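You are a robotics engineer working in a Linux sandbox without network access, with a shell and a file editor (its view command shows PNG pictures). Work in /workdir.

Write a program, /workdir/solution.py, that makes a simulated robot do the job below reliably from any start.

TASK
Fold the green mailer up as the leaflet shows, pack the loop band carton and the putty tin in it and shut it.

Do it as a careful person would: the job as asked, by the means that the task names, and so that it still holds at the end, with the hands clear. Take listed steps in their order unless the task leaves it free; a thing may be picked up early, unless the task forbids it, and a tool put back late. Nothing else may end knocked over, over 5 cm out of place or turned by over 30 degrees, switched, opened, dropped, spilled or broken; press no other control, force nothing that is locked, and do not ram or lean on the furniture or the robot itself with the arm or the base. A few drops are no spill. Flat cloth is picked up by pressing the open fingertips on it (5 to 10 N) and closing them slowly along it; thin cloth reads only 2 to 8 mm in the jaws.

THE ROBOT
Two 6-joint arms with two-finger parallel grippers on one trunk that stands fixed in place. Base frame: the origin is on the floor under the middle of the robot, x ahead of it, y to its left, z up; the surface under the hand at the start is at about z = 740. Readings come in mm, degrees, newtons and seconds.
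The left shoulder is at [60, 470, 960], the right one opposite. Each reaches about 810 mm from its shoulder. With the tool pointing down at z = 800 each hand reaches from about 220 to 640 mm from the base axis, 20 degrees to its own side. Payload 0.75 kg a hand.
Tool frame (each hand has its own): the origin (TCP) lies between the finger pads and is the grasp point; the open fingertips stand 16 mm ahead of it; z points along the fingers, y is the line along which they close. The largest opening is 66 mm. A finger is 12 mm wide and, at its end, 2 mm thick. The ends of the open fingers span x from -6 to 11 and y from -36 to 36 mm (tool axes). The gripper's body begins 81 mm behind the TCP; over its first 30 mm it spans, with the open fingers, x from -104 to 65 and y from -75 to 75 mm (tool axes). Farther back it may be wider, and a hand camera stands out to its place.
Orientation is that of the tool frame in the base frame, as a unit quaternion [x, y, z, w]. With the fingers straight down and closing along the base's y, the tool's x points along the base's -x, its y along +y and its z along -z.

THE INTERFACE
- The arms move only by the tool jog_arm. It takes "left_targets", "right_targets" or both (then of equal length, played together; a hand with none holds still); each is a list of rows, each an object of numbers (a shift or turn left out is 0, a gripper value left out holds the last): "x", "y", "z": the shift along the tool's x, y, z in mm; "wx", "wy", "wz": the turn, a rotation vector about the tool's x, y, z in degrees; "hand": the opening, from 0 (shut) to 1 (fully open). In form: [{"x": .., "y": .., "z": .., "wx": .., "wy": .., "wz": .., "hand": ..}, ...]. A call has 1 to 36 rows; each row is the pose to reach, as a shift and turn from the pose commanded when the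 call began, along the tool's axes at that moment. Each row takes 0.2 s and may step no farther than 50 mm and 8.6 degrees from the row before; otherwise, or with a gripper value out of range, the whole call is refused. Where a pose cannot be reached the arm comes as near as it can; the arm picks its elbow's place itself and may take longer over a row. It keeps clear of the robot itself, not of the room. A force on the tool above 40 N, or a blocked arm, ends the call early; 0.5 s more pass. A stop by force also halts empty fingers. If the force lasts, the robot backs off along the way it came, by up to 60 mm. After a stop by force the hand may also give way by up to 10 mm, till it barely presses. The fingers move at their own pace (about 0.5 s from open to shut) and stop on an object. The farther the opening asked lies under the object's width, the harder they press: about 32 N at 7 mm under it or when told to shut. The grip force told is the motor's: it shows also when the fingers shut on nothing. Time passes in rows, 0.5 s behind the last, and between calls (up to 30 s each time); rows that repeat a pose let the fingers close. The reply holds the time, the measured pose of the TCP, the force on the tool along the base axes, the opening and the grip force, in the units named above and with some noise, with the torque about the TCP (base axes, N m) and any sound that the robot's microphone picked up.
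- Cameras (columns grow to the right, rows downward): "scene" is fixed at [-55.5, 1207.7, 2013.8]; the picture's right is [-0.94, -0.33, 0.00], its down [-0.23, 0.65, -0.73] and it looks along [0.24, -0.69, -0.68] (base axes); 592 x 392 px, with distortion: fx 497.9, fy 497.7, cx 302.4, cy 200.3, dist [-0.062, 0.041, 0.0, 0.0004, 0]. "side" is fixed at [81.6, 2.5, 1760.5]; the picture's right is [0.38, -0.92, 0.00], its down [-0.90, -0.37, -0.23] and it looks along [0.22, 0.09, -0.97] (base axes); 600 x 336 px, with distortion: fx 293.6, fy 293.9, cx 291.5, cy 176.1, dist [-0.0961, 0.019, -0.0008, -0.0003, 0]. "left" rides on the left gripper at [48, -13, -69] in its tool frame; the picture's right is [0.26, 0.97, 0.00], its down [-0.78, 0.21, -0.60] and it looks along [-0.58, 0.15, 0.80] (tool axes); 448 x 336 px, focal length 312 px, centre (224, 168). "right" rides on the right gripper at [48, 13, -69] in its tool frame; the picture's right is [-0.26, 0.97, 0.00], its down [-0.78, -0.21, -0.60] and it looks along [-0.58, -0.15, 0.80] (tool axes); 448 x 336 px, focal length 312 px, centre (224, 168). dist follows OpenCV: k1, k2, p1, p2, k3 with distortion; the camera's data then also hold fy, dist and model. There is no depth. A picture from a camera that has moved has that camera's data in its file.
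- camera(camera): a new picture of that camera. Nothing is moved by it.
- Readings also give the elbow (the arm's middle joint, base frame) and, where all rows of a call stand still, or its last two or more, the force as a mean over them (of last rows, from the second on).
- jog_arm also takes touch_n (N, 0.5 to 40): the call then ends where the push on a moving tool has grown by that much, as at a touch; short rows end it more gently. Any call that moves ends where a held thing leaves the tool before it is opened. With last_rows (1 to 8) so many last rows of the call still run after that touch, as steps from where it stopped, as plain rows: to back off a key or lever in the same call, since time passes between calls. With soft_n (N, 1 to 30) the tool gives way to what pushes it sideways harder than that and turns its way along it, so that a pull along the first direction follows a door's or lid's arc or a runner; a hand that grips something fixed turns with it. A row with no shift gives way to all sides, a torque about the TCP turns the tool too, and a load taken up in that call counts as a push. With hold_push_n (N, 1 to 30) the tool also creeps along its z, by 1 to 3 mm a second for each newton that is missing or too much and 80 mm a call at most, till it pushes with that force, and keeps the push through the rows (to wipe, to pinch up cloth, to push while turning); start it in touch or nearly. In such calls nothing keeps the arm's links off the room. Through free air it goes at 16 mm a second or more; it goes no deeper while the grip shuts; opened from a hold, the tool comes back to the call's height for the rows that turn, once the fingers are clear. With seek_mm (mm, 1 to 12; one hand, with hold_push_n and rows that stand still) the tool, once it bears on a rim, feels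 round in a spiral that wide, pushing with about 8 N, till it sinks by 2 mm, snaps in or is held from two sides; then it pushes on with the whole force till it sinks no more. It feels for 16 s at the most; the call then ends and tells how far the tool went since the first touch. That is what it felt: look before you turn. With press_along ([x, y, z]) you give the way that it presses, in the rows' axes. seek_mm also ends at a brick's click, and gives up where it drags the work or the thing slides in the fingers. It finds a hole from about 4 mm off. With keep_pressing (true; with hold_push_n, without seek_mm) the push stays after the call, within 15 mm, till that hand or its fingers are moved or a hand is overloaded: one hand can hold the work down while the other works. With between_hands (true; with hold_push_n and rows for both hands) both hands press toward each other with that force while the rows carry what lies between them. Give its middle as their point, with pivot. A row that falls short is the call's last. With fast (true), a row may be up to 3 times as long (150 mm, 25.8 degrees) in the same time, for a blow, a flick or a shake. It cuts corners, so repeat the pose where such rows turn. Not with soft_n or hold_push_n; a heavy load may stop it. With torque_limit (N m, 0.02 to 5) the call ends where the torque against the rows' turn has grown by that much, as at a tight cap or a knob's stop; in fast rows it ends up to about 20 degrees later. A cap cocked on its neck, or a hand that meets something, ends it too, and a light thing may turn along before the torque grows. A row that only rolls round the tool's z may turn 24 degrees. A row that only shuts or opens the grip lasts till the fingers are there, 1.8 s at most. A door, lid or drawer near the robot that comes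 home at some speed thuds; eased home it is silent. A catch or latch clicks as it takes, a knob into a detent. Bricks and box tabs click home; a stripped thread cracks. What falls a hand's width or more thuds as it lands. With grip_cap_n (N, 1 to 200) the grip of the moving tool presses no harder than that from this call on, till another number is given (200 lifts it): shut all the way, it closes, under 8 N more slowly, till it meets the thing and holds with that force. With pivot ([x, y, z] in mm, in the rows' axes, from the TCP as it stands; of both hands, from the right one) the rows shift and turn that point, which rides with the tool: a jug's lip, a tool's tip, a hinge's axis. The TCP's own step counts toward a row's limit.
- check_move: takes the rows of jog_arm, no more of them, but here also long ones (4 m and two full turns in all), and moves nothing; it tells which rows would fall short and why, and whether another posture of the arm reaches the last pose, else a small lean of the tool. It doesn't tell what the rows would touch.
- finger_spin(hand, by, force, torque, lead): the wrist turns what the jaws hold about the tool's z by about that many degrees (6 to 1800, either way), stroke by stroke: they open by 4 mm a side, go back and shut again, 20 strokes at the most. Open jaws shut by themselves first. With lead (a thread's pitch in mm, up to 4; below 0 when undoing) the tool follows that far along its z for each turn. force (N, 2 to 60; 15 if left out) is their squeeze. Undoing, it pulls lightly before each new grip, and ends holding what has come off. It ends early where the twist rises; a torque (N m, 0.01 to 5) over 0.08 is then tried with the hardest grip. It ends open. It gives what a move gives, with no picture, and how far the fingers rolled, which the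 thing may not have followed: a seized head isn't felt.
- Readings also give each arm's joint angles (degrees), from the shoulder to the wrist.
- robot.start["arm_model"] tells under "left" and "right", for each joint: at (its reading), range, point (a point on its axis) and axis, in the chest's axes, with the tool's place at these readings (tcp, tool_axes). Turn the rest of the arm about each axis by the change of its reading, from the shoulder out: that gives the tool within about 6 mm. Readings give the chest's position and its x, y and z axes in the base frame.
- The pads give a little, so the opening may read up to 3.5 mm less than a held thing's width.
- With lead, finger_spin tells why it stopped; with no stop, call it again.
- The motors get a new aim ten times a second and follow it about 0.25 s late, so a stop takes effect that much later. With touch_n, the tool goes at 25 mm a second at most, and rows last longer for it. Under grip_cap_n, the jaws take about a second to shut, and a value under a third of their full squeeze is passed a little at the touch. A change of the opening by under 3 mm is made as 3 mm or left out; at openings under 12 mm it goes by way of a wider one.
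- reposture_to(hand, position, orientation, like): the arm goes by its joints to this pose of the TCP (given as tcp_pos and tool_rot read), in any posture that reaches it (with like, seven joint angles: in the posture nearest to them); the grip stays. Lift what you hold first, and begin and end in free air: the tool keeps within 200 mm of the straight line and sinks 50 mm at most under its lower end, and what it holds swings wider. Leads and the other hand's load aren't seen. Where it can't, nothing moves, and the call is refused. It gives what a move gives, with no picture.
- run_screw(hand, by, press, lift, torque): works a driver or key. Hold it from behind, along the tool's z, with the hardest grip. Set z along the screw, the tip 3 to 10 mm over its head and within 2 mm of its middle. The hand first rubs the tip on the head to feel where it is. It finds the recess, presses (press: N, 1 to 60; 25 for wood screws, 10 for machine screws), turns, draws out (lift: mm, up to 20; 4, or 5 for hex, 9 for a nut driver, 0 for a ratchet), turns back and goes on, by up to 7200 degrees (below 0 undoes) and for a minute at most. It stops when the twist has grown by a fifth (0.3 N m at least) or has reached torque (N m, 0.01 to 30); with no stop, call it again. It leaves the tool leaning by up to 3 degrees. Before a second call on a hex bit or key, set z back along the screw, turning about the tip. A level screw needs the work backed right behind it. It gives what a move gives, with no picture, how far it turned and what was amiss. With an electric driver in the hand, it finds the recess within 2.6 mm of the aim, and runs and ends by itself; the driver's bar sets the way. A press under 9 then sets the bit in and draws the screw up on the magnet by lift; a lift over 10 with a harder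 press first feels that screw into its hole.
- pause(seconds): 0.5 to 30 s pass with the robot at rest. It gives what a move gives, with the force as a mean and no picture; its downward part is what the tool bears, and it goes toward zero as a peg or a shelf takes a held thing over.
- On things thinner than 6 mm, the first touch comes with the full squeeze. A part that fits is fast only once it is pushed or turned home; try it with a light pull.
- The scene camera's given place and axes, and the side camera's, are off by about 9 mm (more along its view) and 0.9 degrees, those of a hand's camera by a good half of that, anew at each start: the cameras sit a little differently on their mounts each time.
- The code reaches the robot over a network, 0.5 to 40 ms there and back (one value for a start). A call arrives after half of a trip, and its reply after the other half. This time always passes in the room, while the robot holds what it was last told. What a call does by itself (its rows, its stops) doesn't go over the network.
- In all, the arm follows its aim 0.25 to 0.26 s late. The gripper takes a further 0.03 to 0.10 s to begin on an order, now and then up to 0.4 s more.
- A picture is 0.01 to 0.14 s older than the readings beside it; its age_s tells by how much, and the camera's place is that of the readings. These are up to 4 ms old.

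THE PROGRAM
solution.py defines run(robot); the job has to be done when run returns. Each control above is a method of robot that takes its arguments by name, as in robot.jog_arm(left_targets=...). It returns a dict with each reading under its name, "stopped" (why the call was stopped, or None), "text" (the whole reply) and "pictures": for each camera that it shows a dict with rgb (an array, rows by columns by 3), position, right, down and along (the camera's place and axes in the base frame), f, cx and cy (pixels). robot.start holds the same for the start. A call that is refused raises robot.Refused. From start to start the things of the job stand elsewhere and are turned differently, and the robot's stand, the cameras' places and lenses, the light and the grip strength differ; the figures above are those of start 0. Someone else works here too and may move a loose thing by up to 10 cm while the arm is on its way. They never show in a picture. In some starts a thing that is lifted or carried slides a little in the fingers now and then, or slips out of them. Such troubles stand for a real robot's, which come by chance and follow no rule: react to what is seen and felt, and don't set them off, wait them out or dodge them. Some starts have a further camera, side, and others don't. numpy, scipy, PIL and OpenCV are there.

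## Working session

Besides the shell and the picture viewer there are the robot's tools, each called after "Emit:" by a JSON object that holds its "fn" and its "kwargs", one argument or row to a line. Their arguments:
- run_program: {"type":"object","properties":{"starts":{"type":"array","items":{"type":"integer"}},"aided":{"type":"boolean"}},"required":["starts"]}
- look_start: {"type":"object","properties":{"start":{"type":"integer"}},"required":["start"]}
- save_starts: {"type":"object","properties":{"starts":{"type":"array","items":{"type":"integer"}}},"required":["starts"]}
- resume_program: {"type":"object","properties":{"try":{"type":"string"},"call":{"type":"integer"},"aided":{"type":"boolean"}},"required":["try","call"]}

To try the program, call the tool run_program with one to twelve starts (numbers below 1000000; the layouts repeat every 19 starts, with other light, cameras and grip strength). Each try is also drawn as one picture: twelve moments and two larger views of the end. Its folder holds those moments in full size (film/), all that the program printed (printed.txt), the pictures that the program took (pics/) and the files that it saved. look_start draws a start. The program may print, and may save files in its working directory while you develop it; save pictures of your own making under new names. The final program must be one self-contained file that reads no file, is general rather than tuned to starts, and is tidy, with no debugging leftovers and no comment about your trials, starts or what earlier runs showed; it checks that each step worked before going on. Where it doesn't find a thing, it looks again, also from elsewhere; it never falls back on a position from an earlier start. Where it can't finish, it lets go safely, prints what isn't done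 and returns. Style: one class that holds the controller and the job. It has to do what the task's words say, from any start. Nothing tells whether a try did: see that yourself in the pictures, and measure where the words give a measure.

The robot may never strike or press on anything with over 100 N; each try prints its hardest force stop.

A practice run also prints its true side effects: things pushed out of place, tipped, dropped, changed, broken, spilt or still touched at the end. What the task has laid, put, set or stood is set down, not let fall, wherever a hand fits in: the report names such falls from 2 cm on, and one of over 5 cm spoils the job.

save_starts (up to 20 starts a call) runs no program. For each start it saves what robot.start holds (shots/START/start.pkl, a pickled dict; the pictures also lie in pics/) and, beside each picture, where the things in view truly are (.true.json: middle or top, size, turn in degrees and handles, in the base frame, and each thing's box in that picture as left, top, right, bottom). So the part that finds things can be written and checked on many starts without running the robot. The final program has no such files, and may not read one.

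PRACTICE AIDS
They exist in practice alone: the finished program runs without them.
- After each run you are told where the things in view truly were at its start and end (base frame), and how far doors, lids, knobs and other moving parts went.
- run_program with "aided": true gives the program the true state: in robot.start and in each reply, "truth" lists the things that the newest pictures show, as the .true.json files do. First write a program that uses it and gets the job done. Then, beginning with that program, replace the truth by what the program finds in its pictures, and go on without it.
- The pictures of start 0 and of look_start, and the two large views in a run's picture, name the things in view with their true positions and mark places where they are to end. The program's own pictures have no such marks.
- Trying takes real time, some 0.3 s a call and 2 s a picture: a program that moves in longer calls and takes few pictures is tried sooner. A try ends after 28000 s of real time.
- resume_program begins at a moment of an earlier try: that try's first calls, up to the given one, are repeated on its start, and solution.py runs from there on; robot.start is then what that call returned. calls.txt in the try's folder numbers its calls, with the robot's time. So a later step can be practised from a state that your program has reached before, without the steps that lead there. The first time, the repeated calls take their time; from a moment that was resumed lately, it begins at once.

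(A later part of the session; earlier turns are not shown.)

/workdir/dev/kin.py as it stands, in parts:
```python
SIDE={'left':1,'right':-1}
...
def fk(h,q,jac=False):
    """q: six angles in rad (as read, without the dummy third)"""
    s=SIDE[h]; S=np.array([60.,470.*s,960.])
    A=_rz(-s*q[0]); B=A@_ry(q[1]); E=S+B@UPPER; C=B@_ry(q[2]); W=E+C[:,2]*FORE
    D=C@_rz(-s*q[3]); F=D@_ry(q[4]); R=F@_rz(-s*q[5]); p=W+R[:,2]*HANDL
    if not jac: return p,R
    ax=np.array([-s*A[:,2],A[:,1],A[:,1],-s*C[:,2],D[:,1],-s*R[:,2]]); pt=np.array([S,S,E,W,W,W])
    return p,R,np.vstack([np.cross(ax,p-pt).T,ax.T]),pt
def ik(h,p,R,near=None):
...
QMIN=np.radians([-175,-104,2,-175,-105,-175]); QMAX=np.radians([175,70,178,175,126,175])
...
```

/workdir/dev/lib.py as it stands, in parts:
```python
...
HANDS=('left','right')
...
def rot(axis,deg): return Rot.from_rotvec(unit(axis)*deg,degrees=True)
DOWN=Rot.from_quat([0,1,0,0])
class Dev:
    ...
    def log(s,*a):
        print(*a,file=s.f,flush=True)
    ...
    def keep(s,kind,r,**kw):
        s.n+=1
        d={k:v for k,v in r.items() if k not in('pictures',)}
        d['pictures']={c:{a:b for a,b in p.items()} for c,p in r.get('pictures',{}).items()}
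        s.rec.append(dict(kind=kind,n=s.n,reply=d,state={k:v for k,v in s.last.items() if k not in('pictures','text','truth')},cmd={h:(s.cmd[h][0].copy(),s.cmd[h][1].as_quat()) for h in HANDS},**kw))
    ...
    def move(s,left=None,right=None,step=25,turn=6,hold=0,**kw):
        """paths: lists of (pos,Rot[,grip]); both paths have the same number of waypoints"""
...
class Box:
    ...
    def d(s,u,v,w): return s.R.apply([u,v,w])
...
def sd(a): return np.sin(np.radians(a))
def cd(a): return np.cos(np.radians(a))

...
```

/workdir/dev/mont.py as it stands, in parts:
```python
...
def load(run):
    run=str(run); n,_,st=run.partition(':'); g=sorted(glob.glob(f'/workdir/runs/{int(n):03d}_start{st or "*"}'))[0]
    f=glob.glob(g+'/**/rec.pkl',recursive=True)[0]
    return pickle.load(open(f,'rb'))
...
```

View /workdir/dev/a.png

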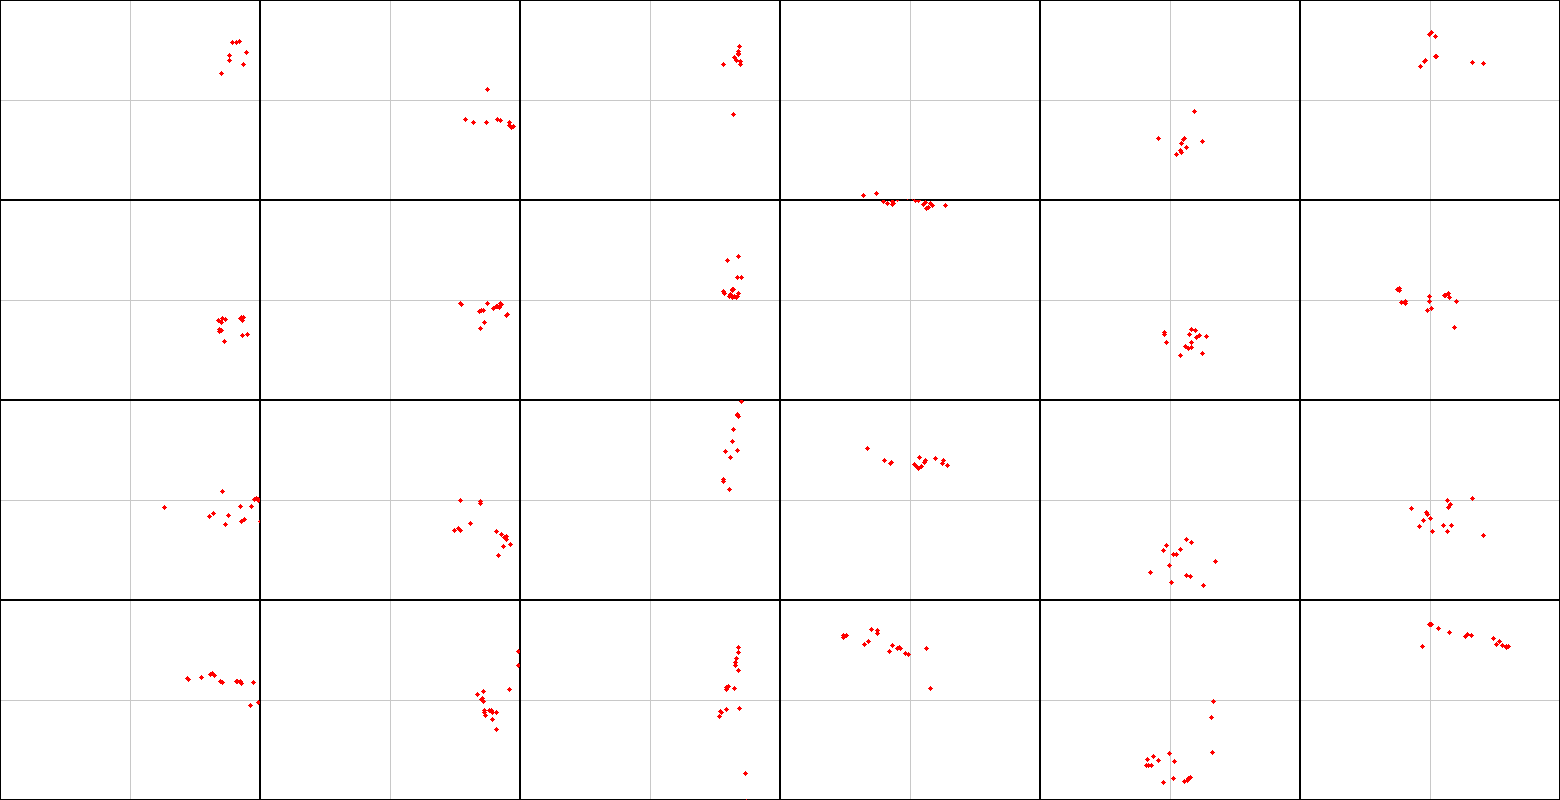

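```bash
cd /workdir && ls -la . dev runs && cat dev/lib.py
```

```text
.:
total 48
drwxr-xr-x  8 agent agent 4096 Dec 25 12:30 .
drwxr-xr-x 22 root  root  4096 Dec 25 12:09 ..
drwxr-xr-x  2 agent agent 4096 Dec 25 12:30 __pycache__
drwxr-xr-x  2 agent agent 4096 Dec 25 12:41 dev
drwxr-xr-x  2 agent agent 4096 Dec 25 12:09 pics
drwxr-xr-x 12 agent agent 4096 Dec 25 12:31 runs
drwxr-xr-x 21 agent agent 4096 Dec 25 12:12 shots
-rw-r--r--  1 agent agent 9354 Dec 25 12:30 solution.py
drwxr-xr-x  3 agent agent 4096 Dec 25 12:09 start0

dev:
total 149504
drwxr-xr-x 2 agent agent     4096 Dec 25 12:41 .
drwxr-xr-x 8 agent agent     4096 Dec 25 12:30 ..
-rw-r--r-- 1 agent agent    48518 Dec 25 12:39 a.png
-rw-r--r-- 1 agent agent  4660794 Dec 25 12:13 all_scene.png
-rw-r--r-- 1 agent agent  4489376 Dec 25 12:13 all_side.png
-rw-r--r-- 1 agent agent  1501871 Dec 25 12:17 b.png
-rw-r--r-- 1 agent agent      227 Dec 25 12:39 common.py
-rw-r--r-- 1 agent agent      931 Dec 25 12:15 e1.py
-rw-r--r-- 1 agent agent     1054 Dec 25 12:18 e2.py
-rw-r--r-- 1 agent agent      875 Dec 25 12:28 e3.py
-rw-r--r-- 1 agent agent     2040 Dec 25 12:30 e4.py
-rw-r--r-- 1 agent agent     1398 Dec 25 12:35 fit1.py
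-rw-r--r-- 1 agent agent     2030 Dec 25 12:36 fit2.py
-rw-r--r-- 1 agent agent     2520 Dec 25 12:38 fit3.py
-rw-r--r-- 1 agent agent     2185 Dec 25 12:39 fit4.py
-rw-r--r-- 1 agent agent     2676 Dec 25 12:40 fit5.py
-rw-r--r-- 1 agent agent     1860 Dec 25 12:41 fit6.py
-rw-r--r-- 1 agent agent 70120268 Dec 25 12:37 flat.pkl
-rw-r--r-- 1 agent agent 71111304 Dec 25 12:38 flat2.pkl
-rw-r--r-- 1 agent agent     2040 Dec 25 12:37 free_left.png
-rw-r--r-- 1 agent agent     1938 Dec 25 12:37 free_right.png
-rw-r--r-- 1 agent agent      857 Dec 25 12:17 geo1.py
-rw-r--r-- 1 agent agent      896 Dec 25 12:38 half.npy
-rw-r--r-- 1 agent agent     1612 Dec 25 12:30 kin.py
-rwxr-xr-x 1 agent agent      216 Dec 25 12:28 last.sh
-rw-r--r-- 1 agent agent     5702 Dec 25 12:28 lib.py
-rwxr-xr-x 1 agent agent       92 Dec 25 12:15 mk.sh
-rw-r--r-- 1 agent agent     1693 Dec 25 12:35 mont.py
-rw-r--r-- 1 agent agent   933938 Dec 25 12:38 mosaic.png
-rw-r--r-- 1 agent agent   101786 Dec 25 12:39 poses.pkl
-rw-r--r-- 1 agent agent      865 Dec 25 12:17 rect.py
-rw-r--r-- 1 agent agent     4137 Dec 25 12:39 vis0.py

runs:
total 48
drwxr-xr-x 12 agent agent 4096 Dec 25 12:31 .
drwxr-xr-x  8 agent agent 4096 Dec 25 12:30 ..
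drwxr-xr-x  4 agent agent 4096 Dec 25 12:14 002_start0
drwxr-xr-x  4 agent agent 4096 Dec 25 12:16 003_start0
drwxr-xr-x  4 agent agent 4096 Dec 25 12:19 004_start0
drwxr-xr-x  4 agent agent 4096 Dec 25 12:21 005_start16
drwxr-xr-x  4 agent agent 4096 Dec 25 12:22 006_start16
drwxr-xr-x  4 agent agent 4096 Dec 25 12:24 007_start16
drwxr-xr-x  4 agent agent 4096 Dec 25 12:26 008_start16
drwxr-xr-x  4 agent agent 4096 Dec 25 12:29 009_start16
drwxr-xr-x  4 agent agent 4096 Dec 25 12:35 010_start16
drwxr-xr-x  4 agent agent 4096 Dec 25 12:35 010_start3
import pickle, json, time
import numpy as np, cv2
from scipy.spatial.transform import Rotation as Rot
HANDS=('left','right')
def unit(v):
    v=np.asarray(v,float); return v/np.linalg.norm(v)
def frame(z,y):
    """tool frame from finger direction z and (rough) closing direction y"""
    z=unit(z); y=np.asarray(y,float); y=unit(y-z*(y@z))
    return Rot.from_matrix(np.column_stack([np.cross(y,z),y,z]))
def rot(axis,deg): return Rot.from_rotvec(unit(axis)*deg,degrees=True)
DOWN=Rot.from_quat([0,1,0,0])
class Dev:
    def __init__(s,robot,cmd=None):
        s.r=robot; s.last=robot.start
        s.cmd={h:s.meas(h) for h in HANDS}
        s.grip={h:None for h in HANDS}
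        s.f=open('log.txt','w'); s.rec=[]; s.B=Box(robot.start['truth']); s.off={h:np.array([1.5,0,16]) for h in HANDS}; s.n=0; s.verbose=True
    def log(s,*a):
        print(*a,file=s.f,flush=True)
    def meas(s,h):
        return np.array(s.last[h+'_tcp_pos'],float),Rot.from_quat(s.last[h+'_tool_rot'])
    def force(s,h): return np.array(s.last[h+'_ft_force'])
    def keep(s,kind,r,**kw):
        s.n+=1
        d={k:v for k,v in r.items() if k not in('pictures',)}
        d['pictures']={c:{a:b for a,b in p.items()} for c,p in r.get('pictures',{}).items()}
        s.rec.append(dict(kind=kind,n=s.n,reply=d,state={k:v for k,v in s.last.items() if k not in('pictures','text','truth')},cmd={h:(s.cmd[h][0].copy(),s.cmd[h][1].as_quat()) for h in HANDS},**kw))
    def save(s):
        pickle.dump(s.rec,open('rec.pkl','wb'))
    def move(s,left=None,right=None,step=25,turn=6,hold=0,**kw):
        """paths: lists of (pos,Rot[,grip]); both paths have the same number of waypoints"""
        paths={h:p for h,p in (('left',left),('right',right)) if p is not None}
        for h in paths:
            if isinstance(paths[h],tuple): paths[h]=[paths[h]]
        K=max(len(p) for p in paths.values())
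        seq={h:[] for h in paths}; cur={h:s.cmd[h] for h in paths}
        for k in range(K):
            n=1
            for h,p in paths.items():
                w=p[min(k,len(p)-1)]
                n=max(n,np.linalg.norm(np.asarray(w[0])-cur[h][0])/step,np.degrees((cur[h][1].inv()*w[1]).magnitude())/turn)
            n=int(np.ceil(n-1e-6))
            for h,p in paths.items():
                w=p[min(k,len(p)-1)]; p0,R0=cur[h]; rv=(R0.inv()*w[1]).as_rotvec()
                for i in range(1,n+1):
                    seq[h].append((p0+(np.asarray(w[0],float)-p0)*i/n,R0*Rot.from_rotvec(rv*i/n),w[2] if len(w)>2 else None))
                cur[h]=(np.asarray(w[0],float),w[1])
        for h in seq: seq[h]+=[seq[h][-1]]*hold
        N=len(next(iter(seq.values())))
        for a in range(0,N,36):
            args={}
            for h in seq:
                p0,R0=s.cmd[h]; rows=[]
                for p,R,g in seq[h][a:a+36]:
                    row=dict(zip(('x','y','z','wx','wy','wz'),map(float,list(R0.inv().apply(p-p0))+list((R0.inv()*R).as_rotvec(degrees=True)))))
                    if g is not None: row['hand']=float(g)
                    rows.append(row)
                args[h+'_targets']=rows
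            r=s.r.jog_arm(**args,**kw); s.last=r
            extra=[l for l in r['text'].split('\n') if not l.startswith(('t:','left_','right_','chest','left joints allow','right joints allow','truth'))]
            short=any('out of reach' in l or 'short' in l for l in extra)
            for h in seq:
                s.cmd[h]=seq[h][a:a+36][-1][:2]
                if r['stopped'] or short or 'hold_push_n' in kw or 'soft_n' in kw: s.cmd[h]=s.meas(h)
            s.keep('move',r,kw=kw)
            for h in seq:
                aim=seq[h][a:a+36][-1]; p,R=s.meas(h); f=lambda v:','.join('%.1f'%t for t in v); B=s.B
                s.log(s.n,h[0],'aim',f(B.inv(aim[0]+aim[1].apply(s.off[h]))),'at',f(B.inv(p+R.apply(s.off[h]))),'F',','.join('%.0f'%t for t in B.R.inv().apply(r[h+'_ft_force'])),'w',r[h+'_gripper_width'],' '.join(k for k in kw),(r['stopped'] or '')[:70],[e[:150] for e in extra if not e.startswith('stop')] or '')
            if 'truth' in r and s.verbose: s.log('>>',s.tsum(r['truth']))
            if r['stopped'] or short: break
        return r
    def cam(s,c,tag=''):
        r=s.r.camera(camera=c); s.keep('cam',r,tag=tag,cam=c)
        if 'truth' in r:
            s.truth=r['truth']; s.log(s.n,'cam',c,tag,s.tsum(r['truth']))
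        return r['pictures'][c]
    def tsum(s,t):
        if isinstance(t,dict): t=t.get('things',t)
        o=[]
        for x in t:
            n=x['name']
            if n=='green mailer': o.append('@%d,%d,%d y%d t%d'%(*x['centre'],x['yaw']+90,x['tilt']))
            elif 'now' in x and abs(x['now'])>0.5: o.append(''.join(w[0] for w in n.split()[2:]).upper()+':%g'%x['now'])
        return ' '.join(sorted(o))
def run(robot):
    d=Dev(robot)
    try: main(d)
    finally: d.save()
class Box:
    def __init__(s,truth):
        m=[x for x in truth if x['name']=='green mailer'][0]
        s.c=np.array([m['centre'][0],m['centre'][1],740.]); s.R=rot([0,0,1],m['yaw']+90)
    def p(s,u,v,w): return s.c+s.R.apply([u,v,w])
    def d(s,u,v,w): return s.R.apply([u,v,w])
    def inv(s,p): return s.R.inv().apply(np.asarray(p)-s.c)
def tcp(tip,R,y=0.,x=1.5): return np.asarray(tip)-R.apply([x,y,16])
def sd(a): return np.sin(np.radians(a))
def cd(a): return np.cos(np.radians(a))

def tipw(d,h,uvw,R,g=None):
    return (d.B.p(*uvw)-R.apply(d.off[h]),R,g)
def at(d,h):
    p,R=d.meas(h); return d.B.inv(p+R.apply(d.off[h]))
def press(d,h,n,keep=True,rows=4,dirn=(0,0,-1)):
    R=d.cmd[h][1]
    kw=dict(hold_push_n=n,press_along=[float(t) for t in R.inv().apply(dirn)])
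    if keep: kw['keep_pressing']=True
    return d.move(**{h:d.cmd[h]},hold=rows,**kw)
```

```bash
cd /workdir && cat dev/kin.py dev/vis0.py dev/common.py dev/mk.sh dev/last.sh dev/mont.py
```

```text
SIDE={'left':1,'right':-1}
UPPER=np.array([60.,0,300.]); FORE=300.; HANDL=199.7
def _ry(a): c,s=np.cos(a),np.sin(a); return np.array([[c,0,s],[0,1,0],[-s,0,c]])
def _rz(a): c,s=np.cos(a),np.sin(a); return np.array([[c,-s,0],[s,c,0],[0,0,1]])
def fk(h,q,jac=False):
    """q: six angles in rad (as read, without the dummy third)"""
    s=SIDE[h]; S=np.array([60.,470.*s,960.])
    A=_rz(-s*q[0]); B=A@_ry(q[1]); E=S+B@UPPER; C=B@_ry(q[2]); W=E+C[:,2]*FORE
    D=C@_rz(-s*q[3]); F=D@_ry(q[4]); R=F@_rz(-s*q[5]); p=W+R[:,2]*HANDL
    if not jac: return p,R
    ax=np.array([-s*A[:,2],A[:,1],A[:,1],-s*C[:,2],D[:,1],-s*R[:,2]]); pt=np.array([S,S,E,W,W,W])
    return p,R,np.vstack([np.cross(ax,p-pt).T,ax.T]),pt
def ik(h,p,R,near=None):
    s=SIDE[h]; W=np.asarray(p)-R[:,2]*HANDL-[60.,470.*s,960.]
    psi=np.arctan2(W[1],W[0]); r=np.hypot(W[0],W[1]); L=np.hypot(r,W[2]); a=np.hypot(UPPER[0],UPPER[2]); off=np.arctan2(UPPER[0],UPPER[2])
    c=(L*L-a*a-FORE**2)/(2*a*FORE)
    if c>1: return None
    bend=np.arccos(max(c,-1)); t1=np.arctan2(r,W[2])-np.arctan2(FORE*np.sin(bend),a+FORE*np.cos(bend))
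    q1=t1-off; q2=bend+off
    M=(_rz(psi)@_ry(q1+q2)).T@R
    sols=[]
    for g in (1,-1):
        q4=g*np.arccos(np.clip(M[2,2],-1,1)); q3=np.arctan2(g*M[1,2],g*M[0,2]); q5=np.arctan2(g*M[2,1],-g*M[2,0])
        sols.append(np.array([-s*psi,q1,q2,-s*q3,q4,-s*q5]))
    if near is None: return sols[0]
    return min(sols,key=lambda q:np.abs(q-near).sum())
QMIN=np.radians([-175,-104,2,-175,-105,-175]); QMAX=np.radians([175,70,178,175,126,175])
def qread(r,h): return np.radians(np.delete(r[h+'_joint angles'],2))
from scipy import ndimage
from scipy.optimize import least_squares
HALF=[(-113,0),(-116.2,8.5),(-124.1,11.2),(-124.1,95),(-122.1,95),(-120,127.1),(-106.2,152),(-67.5,152),(-65,149),(-65,95),(-61.7,98.3),(-62.6,161.3),(-58.5,161.3),(-55.4,228.5),(-45,228.5),(-43,229.7),(-22,229.7),(-20,228.5),
(20,228.5),(22,229.7),(43,229.7),(45,228.5),(55.4,228.5),(58.5,161.3),(62.6,161.3),(61.7,98.3),(65,95),(65,149),(67.5,152),(106.2,152),(120,127.1),(122.1,95),(124.1,95),(124.1,87.2),(127.5,87.2),(129.5,98.4),(138.5,112.3),(153.3,125.7),(177.4,140.7),(218.6,140.7),(237.5,87.2),(244.5,87.4),(244.5,82.2),(281.4,82.2),(290,79.4),(297.1,73.2),(301,63.4),(301,0)]
def outline(half=None):
    H=np.array(HALF if half is None else half,float); return np.vstack([H,(H*[1,-1])[::-1][1:-1]])
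def sample(poly,step):
    P=[];N=[];I=[]
    for k,(a,b) in enumerate(zip(poly,np.roll(poly,-1,0))):
        L=np.linalg.norm(b-a)
        if L<6: continue
        n=max(1,int((L-4)/step)); t=(2+(np.arange(n)+.5)/n*(L-4))/L
        P.append(a+t[:,None]*(b-a)); e=(b-a)/L; N.append(np.tile([-e[1],e[0]],(n,1))); I.append(k+t)
    return np.vstack(P),np.vstack(N),np.concatenate(I)
def green(rgb):
    f=rgb.astype(np.float32); f=cv2.GaussianBlur(f,(0,0),0.7)
    return (f[...,1]-0.5*(f[...,0]+f[...,2]))/(f.sum(-1)/3+12)
def campose(p):
    M=np.array([p['right'],p['down'],p['along']]).T; U,_,V=np.linalg.svd(M); return np.array(p['position'],float),U@V
def project(p,c,M,P):
    d=(P-c)@M; z=np.maximum(d[...,2],1.); x=d[...,0]/z; y=d[...,1]/z
    if 'dist' in p:
        k1,k2,p1,p2,k3=p['dist']; r=np.minimum(x*x+y*y,3); g=1+k1*r+k2*r*r+k3*r**3
        x,y=x*g+2*p1*x*y+p2*(r+2*x*x),y*g+p1*(r+2*y*y)+2*p2*x*y
    return np.stack([p['f']*x+p['cx'],p.get('fy',p['f'])*y+p['cy']],-1)
def bil(im,q): return ndimage.map_coordinates(im,[q[...,1],q[...,0]],order=1,mode='nearest')
def fit_flat(p,c,M,free,half=None,ranges=(40,30,20,12,8,5,3,3),dbg=None):
    """camera pose (c,M) in the mailer frame refined on the outline"""
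    P,N,I=sample(outline(half),2.); G=green(p['rgb']); H,W=G.shape
    f=p['rgb'].astype(np.float32); C=f[...,1]-0.5*(f[...,0]+f[...,2])
    g0=np.percentile(G[free&(G>0.15)],50) if (free&(G>0.15)).sum()>500 else 0.4
    P3=np.c_[P,np.full(len(P),3.)]; N3=np.c_[N,np.zeros(len(P))]
    c0,M0=c.copy(),M.copy(); x=np.zeros(6); piv=c0+M0[:,2]*60
    def pose(x):
        Rm=Rot.from_rotvec(x[3:]/200).as_matrix(); return piv+Rm@(c0-piv)+x[:3],Rm@M0
    for rg in ranges:
        c,M=pose(x); q=project(p,c,M,P3); n=project(p,c,M,P3+N3*.5)-q
        t=project(p,c,M,P3+np.c_[-N[:,1],N[:,0],np.zeros(len(P))]*.5)-q; nn=np.c_[-t[:,1],t[:,0]]; nn*=np.sign((nn*n).sum(1))[:,None]; nn/=np.linalg.norm(nn,axis=1)[:,None]+1e-9
        ok=(q[:,0]>3)&(q[:,0]<W-4)&(q[:,1]>3)&(q[:,1]<H-4)&((P3-c)@M[:,2]>30)
        s=np.arange(-rg-2,rg+2.01,0.5); Q=q[:,None]+s[None,:,None]*nn[:,None]
        g=bil(G,Q)/g0; fr=bil(free.astype(np.float32),Q)>0.99
        inside=(Q[...,0]>0)&(Q[...,0]<W-1)&(Q[...,1]>0)&(Q[...,1]<H-1); fr&=inside
        cross=(g[:,:-1]>=.5)&(g[:,1:]<.5)&fr[:,:-1]&fr[:,1:]
        cross[:,:4]=False; cross[:,-4:]=False
        cross[:,4:-4]&=(g[:,:-9]>.6)&(g[:,9:]<.35)&fr[:,9:]&fr[:,:-9]
        cost=np.where(cross,np.abs(s[:-1])[None],1e3); k=cost.argmin(1); ok&=cost.min(1)<1e3
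        i=np.arange(len(q)); sub=s[k]+0.5*(g[i,k]-.5)/(g[i,k]-g[i,k+1]+1e-9)
        if rg<=5:
            o=np.arange(-4,4.01,.5); pr=bil(C,q[:,None]+(sub[:,None]+o)[...,None]*nn[:,None])
            hi=pr[:,:3].mean(1); lo=pr[:,-3:].mean(1); ok&=hi-lo>8
            sub=sub-3.25+0.5*((pr[:,2:-2]-lo[:,None])/(hi-lo+1e-9)[:,None]).sum(1)
        tgt=(q+sub[:,None]*nn)[ok]
        if ok.sum()<15: return None
        def res(x):
            c,M=pose(x); return np.r_[((project(p,c,M,P3[ok])-tgt)*nn[ok]).sum(1),x*(0.02*rg/3)]
        r=least_squares(res,x,loss='cauchy',f_scale=max(0.5,rg/4)); x=r.x
    c,M=pose(x); e=r.fun[:-6]; J=r.jac
    return dict(c=c,M=M,n=int(ok.sum()),inl=float((np.abs(e)<1).mean()),rms=float(np.sqrt(np.mean(np.minimum(e*e,1)))),P=P[ok],N=N[ok],I=I[ok],e=e,tgt=tgt,nn=nn[ok],sd=np.sqrt(np.diag(np.linalg.inv(J.T@J))))
import sys; sys.path.insert(0,'/workdir/dev')
exec(open('/workdir/dev/lib.py').read()); exec(open('/workdir/dev/kin.py').read())
from mont import load
np.set_printoptions(precision=2,suppress=True,linewidth=200)
rz=_rz; ry=_ry
#!/bin/sh
cd /workdir; cat dev/lib.py "$@" > solution.py; python3 -m py_compile solution.py
#!/bin/bash
# prints the log of the newest run from line $1 on
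cd /workdir; R=$(ls -d runs/* | tail -1); echo $R; paste -s $R/log.txt | sed 's/\t>>/ >>/g; s/\t/\n/g; s/  */ /g' | tail -n +${1:-1} | cut -c1-${2:-260}
import sys,pickle,cv2,numpy as np,glob
# mont.py run [n n n] : montage of the recorded pictures
def load(run):
    run=str(run); n,_,st=run.partition(':'); g=sorted(glob.glob(f'/workdir/runs/{int(n):03d}_start{st or "*"}'))[0]
    f=glob.glob(g+'/**/rec.pkl',recursive=True)[0]
    return pickle.load(open(f,'rb'))
if __name__=='__main__':
    a=sys.argv[1:]; sc=1.0; cols=3; out='a'
    o=[x for x in a if '=' in x]; a=[x for x in a if '=' not in x]; cams=None; crop=None
    for x in o:
        k,v=x.split('=')
        if k=='s': sc=float(v)
        if k=='c': cols=int(v)
        if k=='o': out=v
        if k=='cam': cams=v.split(',')
        if k=='crop': crop=[int(t) for t in v.split(',')]
    rec=load(a[0]); ns=[]
    for x in a[1:]:
        if '-' in x: p,q=x.split('-'); ns+=list(range(int(p),int(q)+1))
        else: ns.append(int(x))
    ims=[]
    for r in rec:
        if r['kind']=='cam' and (not ns or r['n'] in ns) and (not cams or r['cam'] in cams):
            im=r['reply']['pictures'][r['cam']]['rgb'][:,:,::-1]
            if r['cam'] in('left','right'): im=im[::-1,::-1]
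            if crop: im=im[crop[1]:crop[3],crop[0]:crop[2]]
            im=cv2.resize(im,None,fx=sc,fy=sc,interpolation=cv2.INTER_CUBIC if sc>1 else cv2.INTER_AREA).copy()
            cv2.putText(im,f"{r['n']} {r['cam']} {r['tag']}",(4,16),0,0.55,(0,0,255),2); ims.append(im)
    H=max(i.shape[0] for i in ims); W=max(i.shape[1] for i in ims); cols=min(cols,len(ims))
    M=np.zeros((H*((len(ims)+cols-1)//cols),W*cols,3),np.uint8)
    for k,i in enumerate(ims): M[H*(k//cols):H*(k//cols)+i.shape[0],W*(k%cols):W*(k%cols)+i.shape[1]]=i
    cv2.imwrite(f'/workdir/dev/{out}.png',M); print(M.shape)
```

View /workdir/start0/pics/000_scene.png

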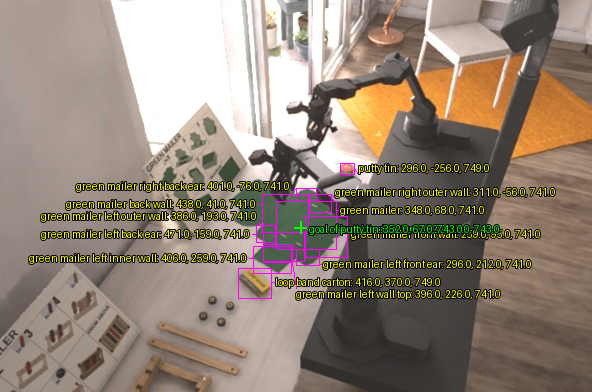

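```bash
cd /workdir && cat dev/fit6.py dev/fit5.py dev/e4.py; python3 - <<'E'
exec(open('/workdir/dev/common.py').read())
rec=load('10:16')
print(rec[3]['reply']['text'][:1500])
import pickle
s=pickle.load(open('shots/16/start.pkl','rb')); print(s.keys()); print(s['arm_model']['left'])
E
```

```text
from common import *
from scipy.optimize import least_squares
def grav(h,q):
    p,R,J,pt=fk(h,q,True); S,E,W=pt[0],pt[2],pt[3]; t=np.zeros(6)
    for m,c,n in ((0.8,(S+E)/2,2),(0.75,(E+W)/2,3),(0.9,W+R@[-15,0,75],6)):
        for j in range(n): t[j]+=J[3:,j]@np.cross((c-pt[j])/1000,[0,0,-9.81*m])
    return t
rows=[]
for run in ('10:16','10:3'):
  rec=load(run)
  for h in HANDS:
    S=[];prev=None
    for r in rec:
        if r['kind']!='move': continue
        s=r['reply']; p=np.array(s[h+'_tcp_pos']); q=qread(s,h); c=(r['cmd'][h][0],Rot.from_quat(r['cmd'][h][1]).as_matrix()); qc=ik(h,*c,q)
        if 'reach' in s['text']: print('short',run,r['n'])
        if prev is not None and np.abs(qc-prev).max()>1e-3: S.append((q,c,np.degrees(qc-prev),grav(h,q)))
        prev=qc
    G=np.array([s[3] for s in S]); DQ=np.array([s[2] for s in S]); m=np.abs(DQ)>2.5
    def lag(x):
        Rm=Rot.from_rotvec(x[3:6],degrees=True).as_matrix(); c0=np.array([330,0,900.])
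        return np.degrees([ik(h,Rm@(s[1][0]-c0)+c0+x[:3],Rm@s[1][1],s[0])-s[0] for s in S])
    def res(x): return np.r_[((lag(x)-np.sign(DQ)*x[6:12]-G*x[12:18])*m).ravel(),x[:6]*.02,x[12:18]*.05]
    r=least_squares(res,np.zeros(18),loss='soft_l1',f_scale=.2); x=r.x; e=r.fun[:-12].reshape(-1,6)
    print(run,h,'T',x[:6],'fr',x[6:12],'g',x[12:18],'res',np.sqrt((e**2).sum(0)/m.sum(0)))
    Lg=lag(x); row=[]
    for j in range(6):
        im=np.full((200,260,3),255,np.uint8); cv2.line(im,(0,100),(260,100),(200,200,200)); cv2.rectangle(im,(0,0),(259,199),(0,0,0))
        xs=np.array([s[0][j] for s in S]); xs=(xs-xs.min())/np.ptp(xs)
        for a,e,dq in zip(xs,Lg[:,j],DQ[:,j]):
            if abs(dq)>2.5: cv2.circle(im,(int(10+a*240),int(100-e*60)),2,(0,0,255) if dq>0 else (255,0,0),-1)
        row.append(im)
    rows.append(np.hstack(row))
cv2.imwrite('dev/a.png',np.vstack(rows))
from common import *
exec(open('/workdir/dev/vis0.py').read())
F=pickle.load(open('dev/flat2.pkl','rb'))
def grav(h,q):
    p,R,J,pt=fk(h,q,True); S,E,W=pt[0],pt[2],pt[3]; t=np.zeros(6)
    for m,c,n in ((0.8,(S+E)/2,2),(0.75,(E+W)/2,3),(0.9,W+R@[-15,0,75],6)):
        for j in range(n): t[j]+=J[3:,j]@np.cross((c-pt[j])/1000,[0,0,-9.81*m])
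    return t
D=[]
for f in F:
    g=fit_flat(f['p'],f['c'],f['M'],f['free'],ranges=(5,3,3))
    if not g or g['inl']<.9 or g['n']<80: continue
    f.update(g); h=f['h']; c,M=campose(f['p']); q=qread(f['state'],h); p,R=fk(h,q); f['q']=q; f['mount']=(R.T@(c-p),R.T@M); D.append(f)
    k=np.linspace(0,f['n']-1,40).astype(int); f['P3']=np.c_[f['P'][k],np.full(40,3.)]; f['t']=f['tgt'][k]; f['nk']=f['nn'][k]
REC={r:load(r) for r in ('10:16','10:3')}
for run in ('10:16','10:3'):
  for h in HANDS:
    S=[f for f in D if f['run']==run and f['h']==h]
    B0=S[-1]['B']; S=[f for f in S if np.abs(f['B'][0]-B0[0]).max()<.5]
    mc=np.mean([f['mount'][0] for f in S],0); mM=Rot.from_matrix([f['mount'][1] for f in S]).mean().as_matrix()
    for f in S:
        c,M=campose(f['p']); R=M@mM.T; f['q']=ik(h,c-R@mc,R,f['q']); f['g']=grav(h,f['q'])
    def cam(x,f,mode):
        dq=np.radians(x[:6])
        if 'c' in mode: dq=dq+np.radians(x[18:24])*(f['g']-gm)
        if 'b' in mode: dq=dq+np.radians(x[24:30])*f['dir']
        p,R,J,pt=fk(h,f['q']+dq,True)
        if 'l' in mode: p=p+unit(pt[2]-pt[1])*x[30]+unit(pt[3]-pt[2])*x[31]+J[3:,1]*x[32]
        c=p+R@(mc+x[6:9]); M=R@Rot.from_rotvec(x[9:12],degrees=True).as_matrix()@mM
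        Rb=B0[1]@Rot.from_rotvec(x[15:18]*[('t' in mode),('t' in mode),1],degrees=True).as_matrix(); return Rb.T@(c-B0[0]-x[12:15]*[1,1,'t' in mode]),Rb.T@M
    gm=np.mean([f['g'] for f in S],0)
    for f in S:
        st=f['state']; J=fk(h,f['q'],True)[2]; t=J[:3].T@np.array(st[h+'_ft_force'])/1000
        rr=[r for r in REC[run] if r['n']==f['k']][0]; qc=ik(h,rr['cmd'][h][0],Rot.from_quat(rr['cmd'][h][1]).as_matrix(),f['q']); f['lag']=np.degrees(qc-f['q'])
    lm=np.mean([f['lag'] for f in S],0)
    for f in S: f['dir']=f['lag']-lm
    pri=np.r_[[1/4]*6,[1/4]*3,[1/.6]*3,.2,.2,.2,1,1,1,[1/2]*15]*.5
    for mode in ('','t','tl','tc','tb','tlcb'):
        def res(x):
            return np.concatenate([((project(f['p'],*cam(x,f,mode),f['P3'])-f['t'])*f['nk']).sum(1) for f in S]+[x*pri])
        r=least_squares(res,np.zeros(33),method='lm'); e=r.fun[:-33].reshape(len(S),-1); x=r.x
        print(run,h,len(S),mode,'rms %.2f'%np.sqrt(np.median((e**2).mean(1))),'dq',x[:6].round(1),'mnt',x[6:12].round(1),'B',x[12:18].round(1),*[f'{k}{x[a:a+6].round(2)}' for k,a in zip('cbl',(18,24,30)) if k in mode])
def main(d):
    B=d.B; d.verbose=False
    rng=np.random.default_rng(int(abs(B.c[0]*7+B.c[1])))
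    park={'left':([330,430,1000],DOWN,1.0),'right':([330,-430,1000],DOWN,1.0)}
    d.move(**park); d.cam('scene'); d.cam('side')
    for h in HANDS:
        s=SIDE[h]; k=0; qprev=None
        while k<22:
            p=B.p(rng.uniform(-80,120),s*rng.uniform(-100,260),rng.uniform(60,220))
            az=rng.uniform(0,360); tl=rng.uniform(0,55); yaw=rng.uniform(-120,120)
            R=rot([cd(az),sd(az),0],tl)*rot([0,0,1],yaw)*DOWN; M=R.as_matrix()
            q=ik(h,p,M)
            if q is None or (q<QMIN+0.3).any() or (q>QMAX-0.15).any() or q[2]<0.5 or q[4]<0.3 or abs(q[3])>1.9 or abs(q[5])>2.4: continue
            pts=p+np.array([[x,y,z] for x in(-110,70) for y in(-75,75) for z in(-81,-200)])@M.T
            if pts[:,0].min()<190 or pts[:,0].max()>600 or pts[:,2].min()<800: continue
            c=p+M@[48,-13*s,-69]; al=M@[-0.58,0.15*s,0.8]
            if al[2]>-0.5: continue
            hit=B.inv(c+al*(740-c[2])/al[2])
            if not(-60<hit[0]<220 and abs(hit[1])<150): continue
            if qprev is not None and np.abs(q-qprev).max()>1.6: continue
            q0=ik(h,d.cmd[h][0],d.cmd[h][1].as_matrix())
            path=[]
            for t in np.linspace(0,1,9)[1:]:
                pp,RR=fk(h,q0+(q-q0)*t); pp[2]=max(pp[2],800); path.append((pp,Rot.from_matrix(RR),1.0))
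            d.move(**{h:path},step=40,turn=8,hold=3); d.cam(h)
            if k%3==0:
                for j in range(2):
                    pp=p+rng.normal(0,8,3); RR=Rot.from_rotvec(rng.normal(0,0.04,3))*R
                    d.move(**{h:(pp,RR,1.0)},step=8,turn=3,hold=3); d.cam(h)
            qprev=q; k+=1
        q0=ik(h,d.cmd[h][0],d.cmd[h][1].as_matrix()); q=ik(h,park[h][0],DOWN.as_matrix())
        d.move(**{h:[(fk(h,q0+(q-q0)*t)[0],Rot.from_matrix(fk(h,q0+(q-q0)*t)[1]),1.0) for t in np.linspace(0,1,9)[1:]]},step=40,turn=8)
        for g in (0.75,0.5,0.25,0.0,1.0):
            d.move(**{h:(*d.cmd[h],g)},hold=3); d.cam(h,'grip')
t: 7.7
left_tcp_pos: [305.4, 25.2, 820.4]
left_tool_rot: [0.7, 0.658, -0.275, -0.039]
left_ft_force: [-8.2, 9.9, 2.9]
left_mean force: [-9.0, 9.55, 2.69]
left_wrist_torque: [0.14, 0.03, -0.09]
left_gripper_width: 65.9
left_finger_force: 0.1
left_joint angles: [49.1, 42.9, 0.0, 77.1, 34.9, 67.9, -60.3]
left_elbow: [221.9, 282.9, 1139.0]
right_tcp_pos: [331.0, -428.7, 997.1]
right_tool_rot: [0.0, 1.0, 0.005, -0.002]
right_ft_force: [5.9, 1.4, -0.6]
right_mean force: [6.9, 1.28, -0.24]
right_wrist_torque: [-0.07, -0.22, -0.03]
right_gripper_width: 65.9
right_finger_force: 0.0
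right_joint angles: [8.2, -14.5, 0.0, 117.7, 0.7, 77.0, 8.0]
right_elbow: [43.0, -472.1, 1264.9]
left joints allow a turn about the tool's z of: [110.0, -230.0]
chest position: [0.1, -0.1, 960.0]
chest axes: [[1.0, 0.0, 0.0], [0.0, 1.0, 0.0], [0.0, 0.0, 1.0]]
dict_keys(['stopped', 'text', 't', 'left_tcp_pos', 'left_tool_rot', 'left_ft_force', 'left_wrist_torque', 'left_gripper_width', 'left_finger_force', 'left_joint angles', 'left_elbow', 'right_tcp_pos', 'right_tool_rot', 'right_ft_force', 'right_wrist_torque', 'right_gripper_width', 'right_finger_force', 'right_joint angles', 'right_elbow', 'chest position', 'chest axes', 'pictures', 'arm_model'])
{'at': [51.85, 15.96, 0.0, 75.45, 0.06, 89.58, 51.54], 'range': [[-175.0, 175.0], [-104.0, 70.0], [0.0, 0.0], [2.0, 178.0], [-175.0, 175.0], [-105.0, 126.0], [-175.0, 175.0]], 'point': [[60.0, 470.0, -48.0], [60.0, 470.0, 0.0], [60.0, 470.0, 0.0], [146.3, 360.1, 272.1], [269.8, 202.9, 267.1], [331.6, 124.2, 264.7], [330.4, 125.6, 159.9]], 'axis': [[0.0, 0.0, -1.0], [0.7864, 0.6177, 0.0], [0.0, 0.0, 0.0], [0.7864, 0.6177, 0.0], [-0.6175, 0.7862, 0.0246], [0.7864, 0.6177, -0.0011], [0.0115, -0.0129, 0.9999]], 'slides': [False, False, False, False, False, False, False], 'tcp': [329.3, 126.8, 64.9], 'tool_axes': [[-0.9999, 0.0046, 0.0108], [0.0048, 0.9999, 0.0129], [-0.0107, 0.0129, -0.9999]]}
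```

```bash
cd /workdir && cat > dev/e5.py <<'E'
def jm(d,Q,n=None,hold=0):
    paths={}
    for h,q in Q.items():
        q0=d.q[h]; k=n or 1
        paths[h]=[(fk(h,q0+(q-q0)*t)[0],Rot.from_matrix(fk(h,q0+(q-q0)*t)[1])) for t in np.linspace(0,1,k+1)[1:]]
        d.q[h]=q
    d.move(**paths,step=45,turn=8,hold=hold); d.rec[-1]['q']={h:d.q[h].copy() for h in HANDS}
def main(d):
    d.verbose=False; d.q={}
    for h in HANDS:
        s=SIDE[h]; p=np.array([340,s*260,900.]); R=rot([0,0,1],-s*30)*DOWN
        r=d.r.reposture_to(hand=h,position=[float(t) for t in p],orientation=[float(t) for t in R.as_quat()]); d.last=r; d.cmd[h]=(p,R); d.q[h]=ik(h,p,R.as_matrix())
        d.keep('rep',r); d.log(r['text'])
    q0={h:d.q[h].copy() for h in HANDS}
    jm(d,{h:q0[h]+np.radians(3) for h in HANDS},2)
    for k in range(24):
        jm(d,{h:q0[h]+np.radians(3-0.15*(k+1)) for h in HANDS})
    for k in range(10):
        jm(d,{h:q0[h]+np.radians(-0.6+0.3*(k+1)) for h in HANDS})
    rng=np.random.default_rng(1); k=0
    while k<22:
        Q={}
        for h in HANDS:
          while True:
            s=SIDE[h]; p=np.array([rng.uniform(260,480),s*rng.uniform(130,330),rng.uniform(850,930)])
            az=rng.uniform(0,360); R=rot([cd(az),sd(az),0],rng.uniform(0,50))*rot([0,0,1],rng.uniform(-100,100))*DOWN; M=R.as_matrix()
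            q=ik(h,p,M)
            if q is None or (q<QMIN+0.3).any() or (q>QMAX-0.15).any() or q[2]<0.5 or q[4]<0.3 or abs(q[3])>1.9 or abs(q[5])>2.4: continue
            pts=p+np.array([[x,y,z] for x in(-110,70) for y in(-75,75) for z in(-81,-200)])@M.T
            if pts[:,0].min()<190 or pts[:,0].max()>600 or pts[:,2].min()<800 or (pts[:,1]*s).min()<40: continue
            if np.abs(q-d.q[h]).max()>1.5: continue
            Q[h]=q; break
        sg=rng.choice([-1,1],6)*np.radians(3)
        jm(d,{h:Q[h]+sg for h in HANDS},8); jm(d,Q,3,hold=2); d.rec[-1]['tag']=('a',np.sign(-sg))
        jm(d,{h:Q[h]-sg for h in HANDS},2); jm(d,Q,3,hold=2); d.rec[-1]['tag']=('b',np.sign(sg))
        k+=1
    for h in HANDS:
        p,R=d.cmd[h]
        r=d.r.reposture_to(hand=h,position=[float(t) for t in p],orientation=[float(t) for t in R.as_quat()]); d.last=r; d.keep('rep',r); d.log(r['text'])
        p=p+[0,0,3]
        r=d.r.reposture_to(hand=h,position=[float(t) for t in p],orientation=[float(t) for t in R.as_quat()]); d.last=r; d.keep('rep',r); d.log(r['text'])
E
dev/mk.sh dev/kin.py dev/e5.py
```

```text
(no output)
```

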